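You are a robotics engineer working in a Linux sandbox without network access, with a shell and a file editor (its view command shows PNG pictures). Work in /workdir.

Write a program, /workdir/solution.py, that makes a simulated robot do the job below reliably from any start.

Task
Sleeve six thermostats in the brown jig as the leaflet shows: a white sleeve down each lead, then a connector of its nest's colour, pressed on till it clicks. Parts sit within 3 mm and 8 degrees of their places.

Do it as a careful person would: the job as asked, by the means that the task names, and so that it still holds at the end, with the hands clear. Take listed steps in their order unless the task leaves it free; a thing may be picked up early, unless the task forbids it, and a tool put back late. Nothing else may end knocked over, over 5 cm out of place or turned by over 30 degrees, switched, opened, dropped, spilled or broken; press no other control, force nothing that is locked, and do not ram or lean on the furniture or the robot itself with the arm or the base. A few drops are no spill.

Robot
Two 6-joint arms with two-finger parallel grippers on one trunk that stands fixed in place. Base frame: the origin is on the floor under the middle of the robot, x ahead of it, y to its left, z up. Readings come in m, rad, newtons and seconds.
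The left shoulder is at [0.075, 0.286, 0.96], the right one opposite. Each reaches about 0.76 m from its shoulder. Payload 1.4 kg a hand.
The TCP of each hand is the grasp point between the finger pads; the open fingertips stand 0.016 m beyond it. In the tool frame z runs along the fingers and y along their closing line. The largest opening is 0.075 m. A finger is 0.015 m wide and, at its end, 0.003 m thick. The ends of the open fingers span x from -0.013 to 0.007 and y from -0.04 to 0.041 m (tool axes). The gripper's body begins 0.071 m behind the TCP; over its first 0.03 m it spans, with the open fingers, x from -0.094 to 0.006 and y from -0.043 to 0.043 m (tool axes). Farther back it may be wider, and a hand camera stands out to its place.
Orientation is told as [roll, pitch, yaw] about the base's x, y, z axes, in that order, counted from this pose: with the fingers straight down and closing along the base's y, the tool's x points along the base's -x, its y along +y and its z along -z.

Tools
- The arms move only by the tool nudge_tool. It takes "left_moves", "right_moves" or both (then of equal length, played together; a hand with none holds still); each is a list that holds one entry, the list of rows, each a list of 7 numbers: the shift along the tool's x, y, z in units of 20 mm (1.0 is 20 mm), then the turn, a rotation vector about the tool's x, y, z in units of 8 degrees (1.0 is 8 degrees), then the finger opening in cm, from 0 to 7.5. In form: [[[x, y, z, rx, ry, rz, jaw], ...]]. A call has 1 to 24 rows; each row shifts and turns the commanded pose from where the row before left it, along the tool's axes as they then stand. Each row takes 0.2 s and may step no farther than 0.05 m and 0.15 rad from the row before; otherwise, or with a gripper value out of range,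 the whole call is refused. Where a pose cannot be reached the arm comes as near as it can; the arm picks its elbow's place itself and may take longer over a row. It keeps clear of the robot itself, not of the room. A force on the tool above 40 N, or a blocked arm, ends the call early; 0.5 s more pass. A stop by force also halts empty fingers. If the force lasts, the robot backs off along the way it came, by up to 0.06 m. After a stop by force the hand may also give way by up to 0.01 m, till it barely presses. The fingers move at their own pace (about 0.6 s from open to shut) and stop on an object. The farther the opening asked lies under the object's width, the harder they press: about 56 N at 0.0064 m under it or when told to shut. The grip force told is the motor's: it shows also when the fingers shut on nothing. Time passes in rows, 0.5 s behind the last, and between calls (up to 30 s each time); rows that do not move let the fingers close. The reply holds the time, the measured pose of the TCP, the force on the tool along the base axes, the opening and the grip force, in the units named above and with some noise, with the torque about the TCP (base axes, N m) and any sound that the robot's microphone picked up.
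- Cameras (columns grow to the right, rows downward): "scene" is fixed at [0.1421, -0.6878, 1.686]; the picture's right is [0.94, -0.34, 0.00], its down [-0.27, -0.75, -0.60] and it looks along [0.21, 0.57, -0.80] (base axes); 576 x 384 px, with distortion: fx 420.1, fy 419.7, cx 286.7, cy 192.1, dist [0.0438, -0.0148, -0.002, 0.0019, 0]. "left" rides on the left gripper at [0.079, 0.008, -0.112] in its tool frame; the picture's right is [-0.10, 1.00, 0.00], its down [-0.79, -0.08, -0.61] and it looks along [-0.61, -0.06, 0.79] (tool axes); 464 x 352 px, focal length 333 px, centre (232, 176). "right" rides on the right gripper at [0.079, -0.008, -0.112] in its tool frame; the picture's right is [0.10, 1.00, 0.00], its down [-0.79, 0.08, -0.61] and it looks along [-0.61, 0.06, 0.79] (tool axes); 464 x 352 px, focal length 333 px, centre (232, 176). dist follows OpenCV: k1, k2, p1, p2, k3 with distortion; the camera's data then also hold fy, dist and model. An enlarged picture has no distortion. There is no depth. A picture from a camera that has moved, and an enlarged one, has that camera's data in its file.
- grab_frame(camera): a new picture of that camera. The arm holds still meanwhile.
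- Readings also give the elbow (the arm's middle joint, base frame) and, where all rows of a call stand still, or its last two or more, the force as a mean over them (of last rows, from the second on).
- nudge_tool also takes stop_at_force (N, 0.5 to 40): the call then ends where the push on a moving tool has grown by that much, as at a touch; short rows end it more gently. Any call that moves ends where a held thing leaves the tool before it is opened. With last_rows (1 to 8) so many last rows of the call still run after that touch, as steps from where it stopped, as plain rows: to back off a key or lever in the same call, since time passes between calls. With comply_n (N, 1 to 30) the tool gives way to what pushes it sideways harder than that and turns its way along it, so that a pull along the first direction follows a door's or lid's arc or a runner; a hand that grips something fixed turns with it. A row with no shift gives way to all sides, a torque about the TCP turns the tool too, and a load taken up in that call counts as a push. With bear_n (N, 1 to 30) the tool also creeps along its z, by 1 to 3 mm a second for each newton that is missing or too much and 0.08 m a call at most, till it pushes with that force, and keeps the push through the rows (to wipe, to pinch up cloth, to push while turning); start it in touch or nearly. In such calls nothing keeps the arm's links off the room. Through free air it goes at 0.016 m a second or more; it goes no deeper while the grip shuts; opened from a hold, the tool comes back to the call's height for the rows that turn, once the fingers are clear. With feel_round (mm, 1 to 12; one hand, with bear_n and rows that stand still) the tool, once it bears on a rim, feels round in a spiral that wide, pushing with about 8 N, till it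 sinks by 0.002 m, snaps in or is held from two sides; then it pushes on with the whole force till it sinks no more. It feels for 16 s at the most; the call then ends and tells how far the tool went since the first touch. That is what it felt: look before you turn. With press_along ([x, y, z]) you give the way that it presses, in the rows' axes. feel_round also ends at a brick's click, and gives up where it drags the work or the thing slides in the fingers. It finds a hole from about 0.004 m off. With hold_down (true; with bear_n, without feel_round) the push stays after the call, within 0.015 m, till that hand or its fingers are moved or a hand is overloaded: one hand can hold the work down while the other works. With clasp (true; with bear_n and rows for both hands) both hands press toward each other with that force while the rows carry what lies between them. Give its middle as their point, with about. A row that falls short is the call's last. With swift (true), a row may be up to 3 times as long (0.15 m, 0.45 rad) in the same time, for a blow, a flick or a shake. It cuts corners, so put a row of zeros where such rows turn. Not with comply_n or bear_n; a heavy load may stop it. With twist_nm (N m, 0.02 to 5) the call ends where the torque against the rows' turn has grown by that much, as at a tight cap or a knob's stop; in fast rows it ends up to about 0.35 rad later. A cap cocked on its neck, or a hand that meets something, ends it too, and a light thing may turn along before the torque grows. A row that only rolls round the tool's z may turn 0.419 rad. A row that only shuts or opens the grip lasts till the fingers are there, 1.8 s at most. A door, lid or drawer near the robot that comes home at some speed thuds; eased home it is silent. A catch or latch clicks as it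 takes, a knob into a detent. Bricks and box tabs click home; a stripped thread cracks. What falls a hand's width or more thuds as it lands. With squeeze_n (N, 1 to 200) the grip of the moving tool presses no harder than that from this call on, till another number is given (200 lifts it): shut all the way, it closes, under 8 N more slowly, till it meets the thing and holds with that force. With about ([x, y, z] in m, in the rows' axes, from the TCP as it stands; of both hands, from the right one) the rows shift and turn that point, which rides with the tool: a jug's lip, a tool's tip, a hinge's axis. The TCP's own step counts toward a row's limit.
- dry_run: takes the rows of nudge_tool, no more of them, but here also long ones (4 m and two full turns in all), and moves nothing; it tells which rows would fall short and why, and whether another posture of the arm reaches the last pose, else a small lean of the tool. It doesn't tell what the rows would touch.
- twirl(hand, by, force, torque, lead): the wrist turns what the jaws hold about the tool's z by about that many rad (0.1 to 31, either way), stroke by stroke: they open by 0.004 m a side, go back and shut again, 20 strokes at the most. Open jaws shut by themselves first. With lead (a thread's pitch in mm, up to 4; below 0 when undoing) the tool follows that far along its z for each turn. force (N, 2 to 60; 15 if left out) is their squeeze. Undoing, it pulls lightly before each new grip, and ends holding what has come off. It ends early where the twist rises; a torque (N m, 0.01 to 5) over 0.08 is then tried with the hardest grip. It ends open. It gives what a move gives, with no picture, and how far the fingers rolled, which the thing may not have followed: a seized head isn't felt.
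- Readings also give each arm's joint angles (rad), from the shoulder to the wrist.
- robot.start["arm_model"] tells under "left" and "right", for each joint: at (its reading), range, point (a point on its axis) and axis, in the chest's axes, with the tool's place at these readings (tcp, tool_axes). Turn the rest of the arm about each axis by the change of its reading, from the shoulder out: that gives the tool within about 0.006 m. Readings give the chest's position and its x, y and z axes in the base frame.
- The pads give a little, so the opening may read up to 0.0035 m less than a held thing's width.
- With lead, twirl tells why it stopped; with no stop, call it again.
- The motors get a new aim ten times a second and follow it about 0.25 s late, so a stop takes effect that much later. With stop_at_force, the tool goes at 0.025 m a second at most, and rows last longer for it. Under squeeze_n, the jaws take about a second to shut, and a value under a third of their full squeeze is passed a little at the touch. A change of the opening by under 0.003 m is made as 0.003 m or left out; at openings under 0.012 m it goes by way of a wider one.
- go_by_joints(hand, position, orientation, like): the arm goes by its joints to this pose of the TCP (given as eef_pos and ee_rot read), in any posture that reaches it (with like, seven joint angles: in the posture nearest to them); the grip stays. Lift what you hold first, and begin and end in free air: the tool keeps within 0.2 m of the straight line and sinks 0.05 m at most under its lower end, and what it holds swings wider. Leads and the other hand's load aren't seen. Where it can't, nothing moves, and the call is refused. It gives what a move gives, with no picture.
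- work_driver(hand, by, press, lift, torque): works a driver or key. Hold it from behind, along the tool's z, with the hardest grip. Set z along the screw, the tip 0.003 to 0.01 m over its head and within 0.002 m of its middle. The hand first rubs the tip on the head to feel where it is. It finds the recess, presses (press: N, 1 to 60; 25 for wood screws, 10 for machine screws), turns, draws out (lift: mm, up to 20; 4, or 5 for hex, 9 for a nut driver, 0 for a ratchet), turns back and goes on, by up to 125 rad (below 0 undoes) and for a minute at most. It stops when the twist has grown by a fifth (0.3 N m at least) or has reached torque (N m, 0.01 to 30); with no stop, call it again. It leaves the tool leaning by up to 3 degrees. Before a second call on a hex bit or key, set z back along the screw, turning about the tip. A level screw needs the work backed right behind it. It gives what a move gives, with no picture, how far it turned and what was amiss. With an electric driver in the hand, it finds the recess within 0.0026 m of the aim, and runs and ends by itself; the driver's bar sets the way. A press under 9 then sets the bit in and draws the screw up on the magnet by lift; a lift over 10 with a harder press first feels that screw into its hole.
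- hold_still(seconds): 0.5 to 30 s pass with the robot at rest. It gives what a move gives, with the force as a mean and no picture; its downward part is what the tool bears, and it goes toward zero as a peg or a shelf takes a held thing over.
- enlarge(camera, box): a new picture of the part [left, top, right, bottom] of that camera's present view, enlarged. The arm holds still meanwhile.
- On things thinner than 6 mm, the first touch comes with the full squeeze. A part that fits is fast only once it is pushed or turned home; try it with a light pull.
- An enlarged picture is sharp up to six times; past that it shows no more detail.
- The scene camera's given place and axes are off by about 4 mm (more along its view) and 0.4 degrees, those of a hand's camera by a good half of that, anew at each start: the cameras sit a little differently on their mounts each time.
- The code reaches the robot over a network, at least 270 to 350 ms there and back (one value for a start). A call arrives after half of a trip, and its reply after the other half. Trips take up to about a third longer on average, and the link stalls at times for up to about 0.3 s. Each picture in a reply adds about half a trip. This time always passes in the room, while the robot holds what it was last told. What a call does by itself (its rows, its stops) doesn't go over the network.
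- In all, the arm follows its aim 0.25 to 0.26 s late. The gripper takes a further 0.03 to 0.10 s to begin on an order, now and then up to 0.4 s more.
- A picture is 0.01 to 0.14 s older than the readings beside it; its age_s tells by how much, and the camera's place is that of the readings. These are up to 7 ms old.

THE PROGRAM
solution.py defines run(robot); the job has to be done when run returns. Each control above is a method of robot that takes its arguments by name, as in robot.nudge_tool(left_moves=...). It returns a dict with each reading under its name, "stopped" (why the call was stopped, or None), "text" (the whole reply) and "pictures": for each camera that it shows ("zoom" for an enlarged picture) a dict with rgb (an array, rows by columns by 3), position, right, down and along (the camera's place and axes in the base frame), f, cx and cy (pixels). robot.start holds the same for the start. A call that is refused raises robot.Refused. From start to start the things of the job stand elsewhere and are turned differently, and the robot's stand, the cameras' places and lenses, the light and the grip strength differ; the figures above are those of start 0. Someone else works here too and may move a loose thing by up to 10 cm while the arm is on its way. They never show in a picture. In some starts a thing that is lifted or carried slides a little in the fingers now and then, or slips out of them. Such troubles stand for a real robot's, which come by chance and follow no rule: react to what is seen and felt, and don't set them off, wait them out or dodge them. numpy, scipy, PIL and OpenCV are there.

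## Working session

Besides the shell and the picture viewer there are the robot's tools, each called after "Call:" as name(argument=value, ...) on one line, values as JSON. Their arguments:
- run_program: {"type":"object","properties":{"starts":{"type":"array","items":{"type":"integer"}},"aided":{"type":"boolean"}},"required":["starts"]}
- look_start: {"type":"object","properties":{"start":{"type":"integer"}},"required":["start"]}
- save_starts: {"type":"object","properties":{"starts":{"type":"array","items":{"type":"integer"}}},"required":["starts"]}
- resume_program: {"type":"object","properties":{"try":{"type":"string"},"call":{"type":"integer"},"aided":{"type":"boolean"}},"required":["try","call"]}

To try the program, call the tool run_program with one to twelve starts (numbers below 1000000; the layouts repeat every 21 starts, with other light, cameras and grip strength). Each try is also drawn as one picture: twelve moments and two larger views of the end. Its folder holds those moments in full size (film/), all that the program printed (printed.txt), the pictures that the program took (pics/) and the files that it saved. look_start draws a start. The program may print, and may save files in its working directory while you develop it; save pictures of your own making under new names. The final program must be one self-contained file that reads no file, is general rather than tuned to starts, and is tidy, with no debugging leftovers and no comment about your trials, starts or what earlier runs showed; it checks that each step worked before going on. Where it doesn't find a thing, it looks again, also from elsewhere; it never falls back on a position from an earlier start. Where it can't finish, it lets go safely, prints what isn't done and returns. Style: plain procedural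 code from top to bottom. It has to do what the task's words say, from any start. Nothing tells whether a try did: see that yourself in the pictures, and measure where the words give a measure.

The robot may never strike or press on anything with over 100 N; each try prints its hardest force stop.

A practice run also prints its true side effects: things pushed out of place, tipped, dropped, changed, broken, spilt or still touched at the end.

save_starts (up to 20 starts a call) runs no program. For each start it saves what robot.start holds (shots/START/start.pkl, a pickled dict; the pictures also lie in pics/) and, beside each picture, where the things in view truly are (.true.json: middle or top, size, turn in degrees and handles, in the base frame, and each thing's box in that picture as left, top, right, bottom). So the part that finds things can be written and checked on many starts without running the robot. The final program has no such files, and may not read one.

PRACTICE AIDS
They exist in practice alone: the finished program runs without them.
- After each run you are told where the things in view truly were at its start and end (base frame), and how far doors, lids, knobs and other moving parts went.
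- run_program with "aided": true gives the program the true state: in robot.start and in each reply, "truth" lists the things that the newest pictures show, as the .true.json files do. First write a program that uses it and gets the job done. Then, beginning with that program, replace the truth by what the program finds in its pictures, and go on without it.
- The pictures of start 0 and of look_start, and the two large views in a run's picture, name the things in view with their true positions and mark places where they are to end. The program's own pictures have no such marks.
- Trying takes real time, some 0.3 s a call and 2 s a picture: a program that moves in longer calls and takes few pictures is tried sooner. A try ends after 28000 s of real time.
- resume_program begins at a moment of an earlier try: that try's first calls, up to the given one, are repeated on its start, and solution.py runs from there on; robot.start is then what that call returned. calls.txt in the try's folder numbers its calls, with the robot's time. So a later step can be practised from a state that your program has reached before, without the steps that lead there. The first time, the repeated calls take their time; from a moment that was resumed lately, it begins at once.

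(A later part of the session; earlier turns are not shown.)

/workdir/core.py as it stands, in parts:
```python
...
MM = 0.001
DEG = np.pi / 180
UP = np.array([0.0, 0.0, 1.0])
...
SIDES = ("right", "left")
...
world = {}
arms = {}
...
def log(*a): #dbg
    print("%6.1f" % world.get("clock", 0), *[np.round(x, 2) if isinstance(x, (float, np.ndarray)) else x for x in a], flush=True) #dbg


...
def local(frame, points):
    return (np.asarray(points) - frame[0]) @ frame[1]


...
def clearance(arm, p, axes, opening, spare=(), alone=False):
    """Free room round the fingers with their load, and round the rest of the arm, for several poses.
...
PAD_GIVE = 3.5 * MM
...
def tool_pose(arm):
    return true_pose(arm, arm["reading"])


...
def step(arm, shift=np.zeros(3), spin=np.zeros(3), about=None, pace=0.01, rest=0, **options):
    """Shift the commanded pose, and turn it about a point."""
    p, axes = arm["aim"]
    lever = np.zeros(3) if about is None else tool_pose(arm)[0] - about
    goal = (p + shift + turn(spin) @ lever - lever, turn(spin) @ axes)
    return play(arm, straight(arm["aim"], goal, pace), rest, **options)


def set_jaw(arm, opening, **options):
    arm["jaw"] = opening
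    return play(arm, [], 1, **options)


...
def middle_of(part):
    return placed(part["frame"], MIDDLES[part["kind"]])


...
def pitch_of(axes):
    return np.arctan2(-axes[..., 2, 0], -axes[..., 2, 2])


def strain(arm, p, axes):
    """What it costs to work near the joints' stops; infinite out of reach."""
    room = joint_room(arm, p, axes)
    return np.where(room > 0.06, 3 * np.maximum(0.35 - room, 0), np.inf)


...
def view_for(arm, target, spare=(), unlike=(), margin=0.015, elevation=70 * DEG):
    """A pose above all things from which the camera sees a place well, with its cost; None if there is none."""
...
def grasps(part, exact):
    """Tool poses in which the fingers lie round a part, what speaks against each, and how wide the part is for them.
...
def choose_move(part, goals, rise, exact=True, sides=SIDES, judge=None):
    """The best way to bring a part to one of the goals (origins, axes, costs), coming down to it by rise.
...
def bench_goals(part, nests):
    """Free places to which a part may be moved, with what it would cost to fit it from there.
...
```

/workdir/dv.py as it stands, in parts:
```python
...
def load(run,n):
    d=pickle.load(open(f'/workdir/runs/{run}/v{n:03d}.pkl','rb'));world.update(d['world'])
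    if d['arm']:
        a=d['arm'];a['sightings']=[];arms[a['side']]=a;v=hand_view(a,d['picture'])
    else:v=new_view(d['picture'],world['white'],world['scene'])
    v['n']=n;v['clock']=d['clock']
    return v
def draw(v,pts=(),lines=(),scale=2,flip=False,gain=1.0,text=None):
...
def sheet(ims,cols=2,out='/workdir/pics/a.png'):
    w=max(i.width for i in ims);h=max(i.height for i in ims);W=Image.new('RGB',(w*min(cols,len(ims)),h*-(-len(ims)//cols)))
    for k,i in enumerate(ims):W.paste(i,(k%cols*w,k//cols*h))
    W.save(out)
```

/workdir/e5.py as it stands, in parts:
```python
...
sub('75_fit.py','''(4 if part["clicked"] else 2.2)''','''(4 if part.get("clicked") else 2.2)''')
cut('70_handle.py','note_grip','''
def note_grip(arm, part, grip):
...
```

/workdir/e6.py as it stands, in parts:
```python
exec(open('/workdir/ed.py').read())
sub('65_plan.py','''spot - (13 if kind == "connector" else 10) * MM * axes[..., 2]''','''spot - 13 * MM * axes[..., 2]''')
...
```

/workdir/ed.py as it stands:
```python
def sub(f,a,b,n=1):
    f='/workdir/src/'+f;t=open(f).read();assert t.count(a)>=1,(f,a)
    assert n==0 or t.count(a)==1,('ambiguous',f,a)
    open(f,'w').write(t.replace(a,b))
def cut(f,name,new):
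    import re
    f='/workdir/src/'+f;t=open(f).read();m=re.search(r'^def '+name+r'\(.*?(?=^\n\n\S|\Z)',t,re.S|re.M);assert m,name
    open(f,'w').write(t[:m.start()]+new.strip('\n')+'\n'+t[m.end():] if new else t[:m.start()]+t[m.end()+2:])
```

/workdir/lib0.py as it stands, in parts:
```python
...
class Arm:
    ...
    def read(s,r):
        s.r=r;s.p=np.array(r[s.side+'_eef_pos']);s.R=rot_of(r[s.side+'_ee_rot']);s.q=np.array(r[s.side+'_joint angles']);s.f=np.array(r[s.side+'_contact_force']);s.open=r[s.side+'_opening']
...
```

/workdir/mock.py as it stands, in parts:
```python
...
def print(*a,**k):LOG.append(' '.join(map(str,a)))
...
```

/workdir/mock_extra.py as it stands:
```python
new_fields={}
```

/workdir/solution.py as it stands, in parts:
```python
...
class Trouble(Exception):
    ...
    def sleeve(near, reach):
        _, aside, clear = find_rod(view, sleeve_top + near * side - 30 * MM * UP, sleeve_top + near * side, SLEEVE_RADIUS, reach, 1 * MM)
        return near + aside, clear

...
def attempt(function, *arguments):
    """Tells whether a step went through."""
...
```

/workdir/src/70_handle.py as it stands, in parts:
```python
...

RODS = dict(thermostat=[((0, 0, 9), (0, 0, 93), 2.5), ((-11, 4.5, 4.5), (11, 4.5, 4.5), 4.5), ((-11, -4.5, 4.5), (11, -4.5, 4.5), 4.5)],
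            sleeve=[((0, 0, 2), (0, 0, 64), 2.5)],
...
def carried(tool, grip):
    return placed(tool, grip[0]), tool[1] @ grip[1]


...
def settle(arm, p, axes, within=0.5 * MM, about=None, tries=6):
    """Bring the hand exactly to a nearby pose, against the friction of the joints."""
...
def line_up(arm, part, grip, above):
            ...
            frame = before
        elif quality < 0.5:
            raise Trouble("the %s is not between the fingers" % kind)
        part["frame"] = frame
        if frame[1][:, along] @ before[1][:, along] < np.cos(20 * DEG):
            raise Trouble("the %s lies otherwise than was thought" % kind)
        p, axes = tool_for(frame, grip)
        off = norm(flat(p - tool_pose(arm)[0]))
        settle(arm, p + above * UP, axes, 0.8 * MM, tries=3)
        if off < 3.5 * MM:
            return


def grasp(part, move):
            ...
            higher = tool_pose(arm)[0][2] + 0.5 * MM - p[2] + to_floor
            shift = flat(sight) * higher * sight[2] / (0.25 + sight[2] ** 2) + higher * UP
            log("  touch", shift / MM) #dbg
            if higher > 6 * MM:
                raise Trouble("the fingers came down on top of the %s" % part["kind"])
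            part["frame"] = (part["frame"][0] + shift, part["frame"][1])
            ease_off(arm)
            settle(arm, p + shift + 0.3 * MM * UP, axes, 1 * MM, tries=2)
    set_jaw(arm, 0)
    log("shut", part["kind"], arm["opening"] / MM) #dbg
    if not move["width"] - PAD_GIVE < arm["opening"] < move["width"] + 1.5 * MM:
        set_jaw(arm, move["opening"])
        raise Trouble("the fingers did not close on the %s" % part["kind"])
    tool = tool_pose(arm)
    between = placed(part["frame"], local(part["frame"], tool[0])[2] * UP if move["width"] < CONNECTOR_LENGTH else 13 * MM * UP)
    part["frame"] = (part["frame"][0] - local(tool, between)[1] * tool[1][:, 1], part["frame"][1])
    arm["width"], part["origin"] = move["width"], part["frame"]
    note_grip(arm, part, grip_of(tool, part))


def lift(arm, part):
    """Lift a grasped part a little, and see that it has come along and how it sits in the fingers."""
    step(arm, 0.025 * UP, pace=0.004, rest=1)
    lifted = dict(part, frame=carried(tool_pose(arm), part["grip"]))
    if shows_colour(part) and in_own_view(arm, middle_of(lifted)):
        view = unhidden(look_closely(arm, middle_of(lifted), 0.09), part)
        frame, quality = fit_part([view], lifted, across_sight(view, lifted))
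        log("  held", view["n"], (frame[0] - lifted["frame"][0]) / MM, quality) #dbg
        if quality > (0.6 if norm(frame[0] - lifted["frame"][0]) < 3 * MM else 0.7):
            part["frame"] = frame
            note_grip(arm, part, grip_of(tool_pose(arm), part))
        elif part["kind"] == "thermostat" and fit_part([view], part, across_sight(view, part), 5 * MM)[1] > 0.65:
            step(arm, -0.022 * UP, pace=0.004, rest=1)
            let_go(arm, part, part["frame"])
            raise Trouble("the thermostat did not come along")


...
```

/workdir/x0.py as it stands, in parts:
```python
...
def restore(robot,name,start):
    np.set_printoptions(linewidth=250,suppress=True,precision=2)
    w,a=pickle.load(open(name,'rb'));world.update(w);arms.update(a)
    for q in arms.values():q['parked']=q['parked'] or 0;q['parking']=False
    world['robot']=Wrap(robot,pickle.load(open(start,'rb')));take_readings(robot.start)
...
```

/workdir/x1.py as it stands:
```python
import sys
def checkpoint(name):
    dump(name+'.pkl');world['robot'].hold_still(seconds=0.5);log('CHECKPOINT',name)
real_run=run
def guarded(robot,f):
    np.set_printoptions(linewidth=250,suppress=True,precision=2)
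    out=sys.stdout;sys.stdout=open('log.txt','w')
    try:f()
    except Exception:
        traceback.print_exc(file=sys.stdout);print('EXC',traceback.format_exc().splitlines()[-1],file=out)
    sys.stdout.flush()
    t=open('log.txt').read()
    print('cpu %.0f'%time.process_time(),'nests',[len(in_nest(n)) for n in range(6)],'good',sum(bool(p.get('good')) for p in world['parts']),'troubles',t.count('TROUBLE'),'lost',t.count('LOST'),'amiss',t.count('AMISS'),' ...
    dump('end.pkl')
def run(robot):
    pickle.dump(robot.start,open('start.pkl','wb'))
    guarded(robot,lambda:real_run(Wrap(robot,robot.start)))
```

View /workdir/pics/a.png

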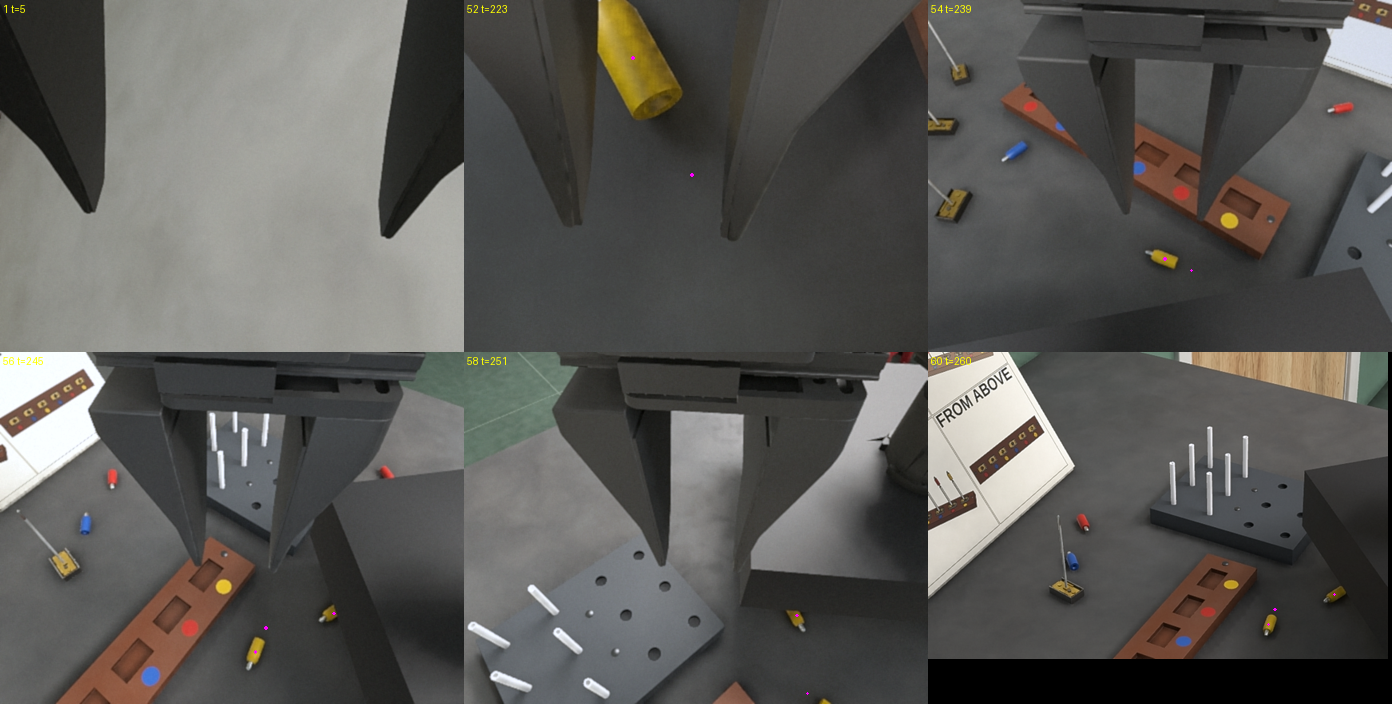

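```bash
cd /workdir; ls -d runs/*_start11 runs/*_start1019 2>/dev/null; for d in runs/*_start11; do echo $d; grep "examined connector yellow\|Not done\|All six" $d/log.txt 2>/dev/null | cut -c1-120 | head -6; done; cat > t27.py <<'E'
exec(open('/workdir/dv.py').read())
run='038_start1019'
w,a=pickle.load(open(f'runs/{run}/end.pkl','rb'));arms.update(a);world.update(w)
for q in arms.values():q['hemmed_in']=0
part=[p for p in w['parts'] if p['kind']=='connector' and 'nest' not in p][0]
print({k:v for k,v in part.items() if k in('fails','hitches','unseen','examined','detail')},part['frame'][0]*1000,part['frame'][1][:,2])
print('local',local(world['jig'],middle_of(part))*1000,'holder',local(world['holder'],middle_of(part))*1000)
for s in SIDES:
    c=view_for(arms[s],middle_of(part),[part]);print(s,c and round(c[0],2))
m=choose_move(part,bench_goals(part,[5]),0.02,False);print(m and (m['cost'],m['arm']['side'],pitch_of(m['pose'][1])/DEG,m['pose'][0]*1000))
E
python3 t27.py; awk '$1+0>=2700' runs/038_start1019/log.txt | grep "TROUBLE\|SEARCH\|examined\|TAKE" | cut -c1-130 | head -30
```

```text
runs/008_start11
runs/025_start11
runs/030_start11
runs/038_start1019
runs/008_start11
runs/025_start11
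runs/030_start11
  85.9 examined connector yellow [ 218.69 -353.38  744.5 ] 56.85 0.0 0.96
 171.2 examined connector yellow [ 206.33 -372.67  744.5 ] 24.63 0.0 0.85
 175.6 examined connector yellow [ 206.56 -372.33  744.5 ] 24.75 0.0 0.89
 203.5 examined connector yellow [ 201.24 -357.92  744.5 ] 19.03 0.0 0.84
 209.1 examined connector yellow [ 201.3  -356.89  744.5 ] 19.28 0.0 0.89
 352.2 examined connector yellow [ 242.58 -272.1   744.5 ] 72.1 0.0 0.96
{'detail': np.float64(4527.917325695906), 'hitches': 13, 'fails': 7, 'examined': 'right', 'unseen': 0} [ 137.92 -392.34  744.5 ] [0.9  0.43 0.  ]
local [-114.83 -163.39   -9.5 ] holder [-145.07   92.35  -15.5 ]
right 5.55
left 4.82
None
2720.7 TROUBLE: a connector is no longer where it was
2728.6 examined connector red [  27.   -545.61  744.5 ] 100.11 0.0 0.86
2734.9 examined connector red [  26.82 -547.55  744.5 ] 99.81 0.0 0.93
2734.9 TAKE connector red right cost 2.97 pitch -37.5 grip [-12.35   0.     7.59] 20.0
2753.6 TROUBLE: the fingers came down on top of the connector
2762.1 examined connector red [  22.86 -546.88  744.5 ] 99.45 0.0 0.93
2768.0 examined connector red [  23.89 -546.08  744.5 ] 100.33 0.0 0.88
2768.0 TAKE connector red right cost 3.18 pitch -0.0 grip [-12.   0.  13.] 37.0
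2824.4 examined connector red [ 290.14 -146.47  744.5 ] 31.68 0.0 0.95
2840.3 examined connector red [ 290.45 -147.37  744.5 ] 31.15 0.0 0.97
2840.3 TAKE connector red left cost 0.14 pitch -7.5 grip [-12.65   0.    17.2 ] 20.0
2989.6 SEARCH connector
3111.9 SEARCH connector
3274.5 TROUBLE: the right arm did not get to its goal
```

```bash
cd /workdir; cat > t29.py <<'E'
exec(open('/workdir/dv.py').read())
run='038_start1019'
w,a=pickle.load(open(f'runs/{run}/end.pkl','rb'));arms.update(a);world.update(w)
for q in arms.values():q['hemmed_in']=0;q['load']=None
part=[p for p in w['parts'] if p['kind']=='connector' and 'nest' not in p][0]
p,axes,cost,width=grasps(part,False)
for s in SIDES:
    A=arms[s];ok=np.flatnonzero(np.isfinite(cost+strain(A,p,axes)));print(s,len(ok))
    if not len(ok):continue
    g=[]
    for wd in np.unique(width[ok]):
        i=ok[width[ok]==wd];n,f=clearance(A,p[i]+2*MM*UP,axes[i],wd+5*MM,[part],True);g+=list(zip(np.minimum(n-0.0012,f-0.004),n,f,i))
    for m,n,f,i in sorted(g,reverse=True)[:5]:print('  ',round(n*1000,1),round(f*1000,1),p[i]*1000,'pitch',round(pitch_of(axes[i])/DEG),axes[i][:,2],width[i])
ims=[]
edge=np.array([[0.165,-0.2,0.78],[0.165,-0.43,0.78],[0.0,-0.43,0.78],[0.0,-0.43,0.895],[0.165,-0.43,0.895],[0.165,-0.2,0.895]])
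for n in (56,58,60):
    v=load(run,n)
    ims.append(draw(v,lines=[(edge[:3],(255,0,255)),(edge[3:],(0,255,255)),(edge[[1,4]],(255,255,0))],scale=1.3 if v['arm'] else 1,flip=bool(v['arm']),gain=1.8))
sheet(ims,3)
E
python3 t29.py
```

```text
right 1541
   -8.6 -6.4 [ 164.13 -381.82  757.8 ] pitch -45 [-0.58 -0.43 -0.69] 0.009000000000000001
   -8.6 -6.7 [ 163.06 -379.56  757.8 ] pitch -45 [-0.58 -0.43 -0.69] 0.009000000000000001
   -8.6 -7.3 [ 162.21 -377.75  757.8 ] pitch -45 [-0.58 -0.43 -0.69] 0.009000000000000001
   -8.6 -8.0 [ 161.35 -375.94  757.8 ] pitch -45 [-0.58 -0.43 -0.69] 0.009000000000000001
   -8.6 -8.3 [ 160.96 -383.31  757.8 ] pitch -45 [-0.58 -0.43 -0.69] 0.009000000000000001
left 0
```

View /workdir/pics/a.png

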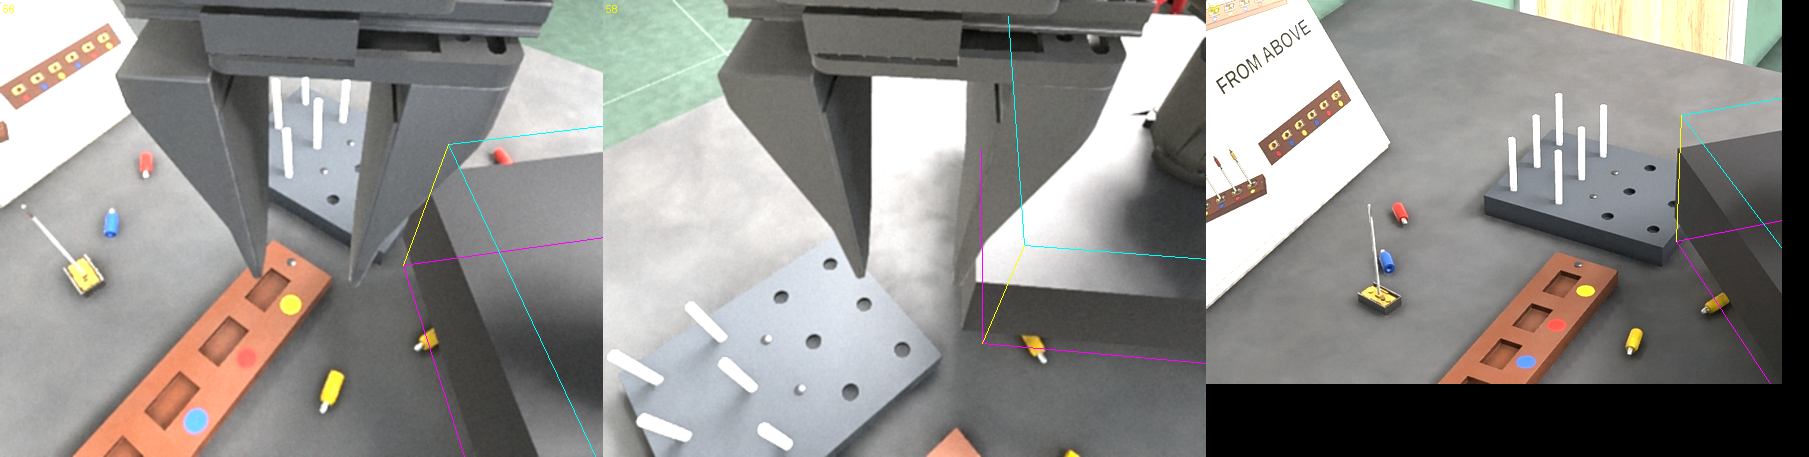

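```bash
cd /workdir; grep -n "STOPPED" runs/038_start1024/log.txt | cut -c1-160; n=$(grep -n "STOPPED" runs/038_start1024/log.txt | head -1 | cut -d: -f1); sed -n "$((n-6)),$((n+8))p" runs/038_start1024/log.txt | cut -c1-230; echo; for d in runs/038_*; do grep -B1 "shut sleeve" $d/log.txt | grep -o "line up [0-9]* \[.*\]\|shut sleeve [0-9.]*" | sed 's/line up [0-9]* //; s/shut sleeve//' | tr -s ' ' | tr '\n' ' '; echo; done | cut -c1-200
```

```text
263: 992.0 STOPPED right stopped in row 1 (right hand): the force on the tool passed its limit at 891 N (the readings are from after the stop); the commanded po
 969.8 VERIFIED thermostat 4 [np.True_]
 969.8 CHECKPOINT sleeve
 976.8 holder 144 [-0.18 -0.13] 0.69
 976.8 TAKE sleeve None right cost 0.56 pitch 25.0 grip [ 0.  0. 38.] 25.0
 986.7   line up 145 [ 0.01 -0.21  0.  ] 0.89
 990.9    TEXT nudge_tool ['stopped in row 1 (right hand): the force on the tool passed its limit at 891 N (the readings are from after the stop); the commanded pose is now the measured one']
 992.0 STOPPED right stopped in row 1 (right hand): the force on the tool passed its limit at 891 N (the readings are from after the stop); the commanded pose is now the measured one [-0.8  0.1  1.2]
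 992.0 shut sleeve 0.0
 993.2 TROUBLE: the fingers did not close on the sleeve
A step failed: the fingers did not close on the sleeve
 996.9 holder 147 [-0.47 -0.73] 0.69
 996.9 TAKE sleeve None right cost 0.56 pitch 25.0 grip [ 0.  0. 38.] 25.0
1007.2   line up 148 [ 0.03 -0.4   0.  ] 0.88
1012.8 shut sleeve 4.0
1015.2 FIT sleeve 5 0.56 25.08

[ 0. -0.03 0. ]  4.1 [ 0.45 -1. 0. ]  3.5 [ 0.08 -1.24 0. ]  4.1 [ 0.54 -1.22 0. ]  3.5 [ 0.05 -0.77 0. ]  4.1 [-0.04 0.09 0. ]  3.8 
[-0. 0.02 0. ]  4.2 [ 0.04 -0.71 0. ]  4.2 [ 0.02 -0.35 0. ]  4.2 [ 0.03 -0.48 0. ]  4.2 [-0.06 0.78 0. ]  4.2 [ 0.01 -0.18 0. ]  3.9 
[-0. 0. 0.]  4.2 [ 0.69 -1.55 0. ]  3.8 [-0.37 0.83 0. ]  3.8 [ 0.1 -0.23 0. ]  3.8 [ 0.01 -0.11 0. ]  3.8 [ 0.01 -0.14 0. ]  3.8 
[ 0.02 -0.31 0. ]  3.6 [ 0.08 -1.23 0. ]  3.6 [ 0.09 -1.45 0. ]  4.0 [ 0.11 -1.58 0. ]  3.9 [ 0.15 -2.08 0. ]  3.6 
[ 0.03 -0.28 0. ]  3.5 [ 0.09 -1.08 0. ]  3.5 [-0.05 0.79 0. ]  3.8 [-0.1 1.01 0. ]  3.5 [-0.66 1.41 0. ]  4.2 [-0.43 0.92 0. ]  4.2 
[-0. 0.03 0. ]  3.8 [-0.05 0.93 0. ]  3.8 [-0.03 0.52 0. ]  4.0 [-0.01 0.12 0. ]  4.0 [ 0.08 -0.31 0. ]  4.2 [-0.04 0.55 0. ]  3.6 
[ 0.01 -0.23 0. ]  4.2 [ 0.06 -1.17 0. ]  4.2 [ 0.05 -0.81 0. ]  4.2 [ 0.06 -1.05 0. ]  4.2 [ 0.27 -1.14 0. ]  4.2 
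[ 0.04 -0.52 0. ]  4.2 [ 0.1 -1.13 0. ]  4.2 [ 0.07 -0.86 0. ]  4.2 [ 0.05 -0.72 0. ]  4.2 [ 0.04 -0.49 0. ]  4.2 [-0.09 0.33 0. ]  3.8 
[-0.04 0.62 0. ]  4.0 [ 0.01 -0.13 0. ]  3.6 [-0.02 0.27 0. ]  3.8 [ 0.24 -0.55 0. ]  4.2 [-0.13 0.31 0. ]  4.2 [ 0.1 -0.23 0. ]  4.2 
[ 0.07 -1.09 0. ]  4.0 [ 0.12 -1.95 0. ]  4.3 [ 0.34 -0.77 0. ]  3.6 [ 0.03 -0.55 0. ]  4.3 [-0.02 0.28 0. ]  4.3 [ 0.93 -0.46 0. ]  4.0 
[-0.2 2.35 0. ]  4.0 [-0.05 0.66 0. ]  4.2 [ 0.02 -0.25 0. ]  4.0 [-0.02 0.28 0. ]  4.0 [-0.05 0.63 0. ]  4.2 [ 0.07 -1.1 0. ]  4.2 
 0.0 [ 0.03 -0.4 0. ]  4.0 [-0.01 0.16 0. ]  4.0 [-0.06 1.03 0. ]  4.0 [-0.1 1.38 0. ]  4.0 [-0.02 0.29 0. ]  4.0 
```

```bash
cd /workdir; cat > e9.py <<'E'
exec(open('/workdir/ed.py').read())
sub('70_handle.py','''    set_jaw(arm, 0)
    log("shut", part["kind"], arm["opening"] / MM) #dbg
    if not move["width"] - PAD_GIVE < arm["opening"] < move["width"] + 1.5 * MM:
''','''    # A hard grip could jam a sleeve in its hole, so it is drawn out with a light one.
    for opening in (move["width"] + 4 * MM, LIGHT_GRIP) if "hole" in part else (0,):
        set_jaw(arm, opening)
    log("shut", part["kind"], arm["opening"] / MM) #dbg
    if not max(move["width"] - PAD_GIVE, arm["jaw"] + 0.4 * MM) < arm["opening"] < move["width"] + 1.5 * MM:
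''')
sub('70_handle.py','''    step(arm, 0.025 * UP, pace=0.004, rest=1)
    lifted = dict''','''    step(arm, 0.025 * UP, pace=0.004, rest=1)
    if arm["jaw"]:
        log("  light", arm["opening"] / MM, arm["force"], (tool_pose(arm)[0] - carried(tool_pose(arm), (-part["grip"][1].T @ part["grip"][0] * 0, np.eye(3)))[0]) / MM, (carried(tool_pose(arm), part["grip"])[0] - part["frame"][0]) / MM) #dbg
        set_jaw(arm, 0)
        log("  firm", arm["opening"] / MM) #dbg
    lifted = dict''')
sub('70_handle.py','''settle(arm, p + above * UP, axes, 0.8 * MM, tries=3)''','''settle(arm, p + above * UP, axes, *((0.5 * MM, None, 5) if "hole" in part else (0.8 * MM, None, 3)))''')
sub('70_handle.py','''settle(arm, p + above * UP, axes, *((0.5 * MM, None, 5) if "hole" in part else (0.8 * MM, None, 3)))''','''settle(arm, p + above * UP, axes, (0.5 if "hole" in part else 0.8) * MM, tries=5 if "hole" in part else 3)''')
sub('70_handle.py','''RODS = dict(''','''LIGHT_GRIP = 3.3 * MM
RODS = dict(''')
E
python3 e9.py; cat x5.py; grep -n "hold_still" runs/038_start1024/calls.txt; cat mk.sh; cat build.py
```

```text
def job(robot):
    wake_up(Wrap(robot,robot.start))
    steps = [(calibrate_hand, arm) for arm in arms.values()] + [(find_bench,), (survey,)] + [(true_up, arm) for arm in arms.values()]
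    for one in steps:attempt(*one)
    rng=np.random.default_rng(int(world['jig'][0][0]*1e4))
    def drop(part):
        if not plan_and_take(part,lambda sides:plan_fitting(part,[2,3],np.zeros(6),sides=sides)):return
        arm=arms[part['held']]
        for _ in range(200):
            T=placed(world['jig'],(rng.uniform(-0.12,0.08),rng.uniform(-0.25,0.15),rng.uniform(0.11,0.13)))
            R=yawed(rng.uniform(0,6.3))@turn([rng.normal()*0.15,0,0])
            pose=tool_for((T,R),part['grip'])
            if joint_room(arm,*pose)>0.1 and min(clearance(arm,*pose,0.02,alone=True))>0.01 and attempt(travel,arm,*pose):break
        arm['load']=None;forget(part);set_jaw(arm,0.04);r=robot.hold_still(seconds=2)
    for part in sorted(loose('thermostat'),key=by_the_jig)[:4]+loose('sleeve')[:4]:attempt(drop,part)
    log('DROPPED');dump('dropped.pkl')
    survey()
    T={}
    for side in (None,):
        for x in (-0.2,0,0.2):
            look(None,placed(world['jig'],(0,x,0)),2)
            for t in world['robot'].last.get('truth',[]):T[t['name'],tuple(t['centre'])]=t
    lying=[t for t in T.values() if ('sleeve' in t['name'] or 'thermostat' in t['name']) and t['tilt']>20 and 'leaflet' not in t['name']]
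    pickle.dump(list(T.values()),open('truth.pk','wb'))
    for t in lying:
        log('LYING',t)
        P=np.array(t['centre']);arm=best_eye(P);sights=[]
        for k in range(2):
            try:v=go_and_look(arm,P,(),sights)
            except Trouble:continue
            w=look_closely(arm,P,0.16);sights.append(unit(P-v['pose'][0]));log('  views',v['n'],w['n'])
    checkpoint('lying')
def run(robot):
    pickle.dump(robot.start,open('start.pkl','wb'))
    guarded(robot,lambda:job(robot))
41:41 85.2 s hold_still
513:513 973.2 s hold_still
1027:1027 1904.0 s hold_still
#!/bin/bash
# mk.sh layouts...
cd /workdir; python3 build.py core; echo "$@" | tr ' ' '\n' | xargs -P2 -n1 python3 mock.py 2>&1 | sort -n | cut -c1-${W:-260}
import sys,glob,re
final='final' in sys.argv
extra=[a for a in sys.argv[1:] if a.endswith('.py')]
files=sorted(glob.glob('/workdir/src/*.py'))
txt=''.join(open(f).read() for f in files)
if final: txt=''.join(l for l in txt.splitlines(True) if not l.rstrip().endswith('#dbg'))
open('/workdir/core.py','w').write(txt)
for e in extra: txt+='\n\n'+open(e).read()
if 'core' not in sys.argv: open('/workdir/solution.py','w').write(txt)
compile(txt,'solution.py','exec')
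```

```bash
cd /workdir; python3 - <<'E'
exec(open('/workdir/ed.py').read())
sub('70_handle.py',''', (tool_pose(arm)[0] - carried(tool_pose(arm), (-part["grip"][1].T @ part["grip"][0] * 0, np.eye(3)))[0]) / MM''','')
E
cat > x7.py <<'E'
def run(robot):
    restore(robot,'/workdir/runs/038_start1024/sleeve.pkl','/workdir/runs/038_start1024/start.pkl')
    for q in arms.values():q['hemmed_in']=0;q['aim']=q['reading']
    def job():
        for _ in range(3):attempt(fit_next,'sleeve')
        while world['doubted']:
            n=world['doubted'].pop()
            attempt(verify,n)
    guarded(robot,job)
E
python3 build.py x0.py x1.py x7.py; python3 -c "
import ast;ast.parse(open('/workdir/solution.py').read())"
```

```text
(no output)
```

Call:
resume_program(try="038_start1024", call=513)

```text
start 1024: the program ran to its end; ended at 1250 s after 177 calls; force stops 0; side effects: none; picture: runs/039_start1024/film.png
truly, at the start (base frame, m): stiff-lead thermostat middle [0.57, 0.049, 0.787], turned -11.0 degrees; short sleeve middle [0.537, -0.313, 0.777], turned -90.0 degrees; stiff-lead thermostat middle [0.456, 0.201, 0.787], turned 62.0 degrees; short sleeve middle [0.537, -0.355, 0.777], turned -90.0 degrees; stiff-lead thermostat middle [0.541, 0.169, 0.787], turned -140.0 degrees; short sleeve middle [0.537, -0.397, 0.777], turned -90.0 degrees; stiff-lead thermostat middle [0.518, 0.267, 0.787], turned 97.0 degrees; short sleeve middle [0.581, -0.313, 0.777], turned -90.0 degrees; stiff-lead thermostat middle [0.544, 0.115, 0.787], turned 40.0 degrees; short sleeve middle [0.581, -0.355, 0.777], turned -90.0 degrees; stiff-lead thermostat middle [0.361, 0.015, 0.787], turned -40.0 degrees; short sleeve middle [0.581, -0.397, 0.777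], turned -90.0 degrees; red connector middle [0.62, -0.106, 0.745], turned -132.0 degrees; blue connector middle [0.355, -0.155, 0.745], turned 125.0 degrees; yellow connector middle [0.394, -0.409, 0.745], turned 59.0 degrees; blue connector middle [0.44, -0.07, 0.745], turned 56.0 degrees
truly, at the end (base frame, m): stiff-lead thermostat middle [0.485, 0.02, 0.796], turned -90.0 degrees; short sleeve middle [0.485, -0.125, 0.791], turned -40.0 degrees; stiff-lead thermostat middle [0.486, -0.22, 0.796], turned -90.0 degrees; short sleeve middle [0.486, -0.219, 0.791], turned -103.0 degrees; stiff-lead thermostat middle [0.485, -0.076, 0.796], turned -90.0 degrees; short sleeve middle [0.537, -0.397, 0.777], turned -90.0 degrees; stiff-lead thermostat middle [0.485, -0.172, 0.796], turned -90.0 degrees; short sleeve middle [0.486, -0.028, 0.791], turned -21.0 degrees; stiff-lead thermostat middle [0.486, -0.028, 0.796], turned -90.0 degrees; short sleeve middle [0.581, -0.355, 0.777], turned -90.0 degrees; stiff-lead thermostat middle [0.485, -0.124, 0.796], turned -90.0 degrees; short sleeve middle [0.581, -0.397, 0.777], turned -90.0 degrees; red connector middle [0.262, -0.037, 0.744], turned 30.0 degrees; blue connector middle [0.355, -0.155, 0.745], turned 125.0 degrees; blue connector middle [0.406, 0.103, 0.744], turned -55.0 degrees; red connector middle [0.333, -0.078, 0.744], turned 33.0 degrees
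cpu 25 nests [1, 2, 1, 2, 1, 2] good 9 troubles 0 lost 0 amiss 0 clock 1249 aside 0
```

```bash
cd /workdir; grep "shut\|light\|firm\|line up\|VERIF\|TEXT" runs/039_start1024/log.txt | cut -c1-150; cat mock.py | head -60
```

```text
 987.5   line up 145 [-0.02  0.27  0.  ] 0.88
 997.7 shut sleeve 4.8
1000.1   light 4.8 [-0.7  0.1 -3.4] [-0.41  0.21 22.49]
1001.4   firm 4.0
1073.1   line up 154 [-0.01  0.1   0.  ] 0.88
1082.8 shut sleeve 4.8
1085.3   light 4.8 [ 1.7  0.5 -2.2] [-0.67 -0.16 21.69]
1086.6   firm 4.0
1164.2   line up 163 [-0.02  0.38  0.  ] 0.89
1174.0 shut sleeve 4.8
1176.5   light 4.8 [ 3.8 -1.  -1.6] [-0.96 -0.61 24.87]
1177.5   firm 4.2
1241.4 VERIFIED sleeve 1 [np.True_]
1245.0 VERIFIED sleeve 3 [np.True_]
1249.2 VERIFIED sleeve 5 [np.True_]
# mock.py layouts... : kinematic dry run of the whole job
import sys,os
os.environ['OMP_NUM_THREADS']='1';os.environ['OPENBLAS_NUM_THREADS']='1'
exec(open('/workdir/core.py').read())
np.set_printoptions(linewidth=250,suppress=True,precision=2)
LOG=[]
def log(*a):
    LOG.append(' '.join(['%6.1f'%world.get('clock',0)]+[str(np.round(x,2)) if isinstance(x,(float,np.ndarray)) else str(x) for x in a]))
def play(arm,poses,rest=0,**o):
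    if poses:arm['aim']=arm['reading']=poses[-1]
    arm['opening']=arm['jaw'] if arm['jaw']>0 else arm['opening']
    world['clock']+=0.2*(len(poses)+rest)+0.9
    if poses and joint_room(arm,*poses[-1])<-0.02:log('REACH',arm['side'],joint_room(arm,*poses[-1]))
    return dict(stopped=None,text='')
def look(arm,point=None,zoom=1.0):
    world['clock']+=0.6
    return dict(camera_of(arm),arm=arm,n=0,free=np.ones((352,464),np.float32))
def locate_camera(view,doubt=0):
    view['arm']['sightings']=[0]*min(len(view['arm']['sightings'])+1,5);return True
update_parts=lambda view:None
parts_in=lambda view,colours=None:[dict(kind=p['kind'],colour=p['colour'],frame=p['frame']) for p in loose('thermostat','connector') if p['colour'] in colours]
unhidden=lambda view,part:view
fit_either_way=lambda views,part,ways,reach=0:(part['frame'],0.9,0.1)
fit_part=lambda views,part,ways,reach=0:(part['frame'],0.9)
find_rod=lambda *a:(0,0,0.9)
find_end=lambda *a:(0,0,0.9)
fit_level=lambda view,edges,x,*a:(x,0.9)
def examine(arm,part):
    go_and_look(arm,middle_of(part),[part]);part.update(examined=arm['side'],sights=[])
    if part['kind']=='connector' and near_a_step(middle_of(part)):go_and_look(arm,middle_of(part),[part],[unit(middle_of(part)-camera_of(arm)['pose'][0])])
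def examine_rod(arm,part):
    go_and_look(arm,pale_ends(part).mean(0),[part]);part.update(examined=arm['side'])
    if part['kind']=='sleeve' and not stands(part) and int(part.get('fails',0))%3==2:part['frame']=reversed_frame(part)
follow_streaks=lambda *a:None
def lower(arm,point,goal,drop,pace=0):
    z=placed(tool_pose(arm),point)[2]
    if goal[2]<TABLE+0.07:drop=min(drop,z-goal[2])
    step(arm,-drop*UP);world['clock']+=6
    return False
real_grasp=grasp
def grasp(part,move):
    real=globals()['set_jaw']
    def sj(arm,o,**k):
        arm['jaw']=o;arm['opening']=o or move['width']
    globals()['set_jaw']=sj
    try:real_grasp(part,move)
    finally:globals()['set_jaw']=real
def press(arm,watcher,part,nest,*a):
    step(arm,-6*MM*UP);world['clock']+=25;part['clicked']=True
checkpoint=lambda name:log('CHECKPOINT',name)
print_=print
def print(*a,**k):LOG.append(' '.join(map(str,a)))
exec(open('/workdir/mock_extra.py').read())
def load_layout(s):
    w,a,st=pickle.loads(pickle.load(open('/workdir/layouts.pkl','rb'))[s%100])
    class R:start=st;Refused=KeyError
    world.clear();world.update(w,robot=R,clock=0,doubted=set(),forgotten=[]);world['boxes']=ROBOT_BODY+world['boxes'][1:];arms.clear();arms.update(a)
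    rng=np.random.default_rng(s)
    world['colours']=list(rng.permutation(['red','blue','yellow']*2))
    if len(loose('thermostat'))<6:world['parts'].append(dict(kind='thermostat',colour='yellow',frame=(placed(world['jig'],(-0.12,0.3,-0.014)),np.eye(3)),detail=1000))
```

```bash
cd /workdir; sed -i "s/arm\['jaw'\]=o;arm\['opening'\]=o or move\['width'\]/arm['jaw']=o;arm['opening']=max(o,move['width'])/; s/arms.clear();arms.update(a)/arms.clear();arms.update(a);[q.update(hemmed_in=0) for q in a.values()]/" mock.py; W=170 timeout 570 ./mk.sh 6 7 8 9 11 15 16 17
```

```text
6 nests 333333 t 1426 cpu 75 aside 4 reach 0 amiss 0 {}
7 nests 333333 t 1597 cpu 89 aside 6 reach 0 amiss 0 {}
8 nests 333333 t 1583 cpu 108 aside 6 reach 0 amiss 0 {}
9 nests 333333 t 1509 cpu 81 aside 4 reach 0 amiss 0 {}
11 nests 333333 t 1359 cpu 79 aside 2 reach 0 amiss 0 {}
15 nests 333333 t 1585 cpu 89 aside 5 reach 0 amiss 0 {}
16 nests 333333 t 1437 cpu 90 aside 3 reach 0 amiss 0 {}
17 nests 333333 t 1488 cpu 93 aside 5 reach 0 amiss 0 {}
```

```bash
cd /workdir; cp -r src src_bak6; python3 build.py x0.py x1.py; wc -l solution.py
```

```text
3063 solution.py
```

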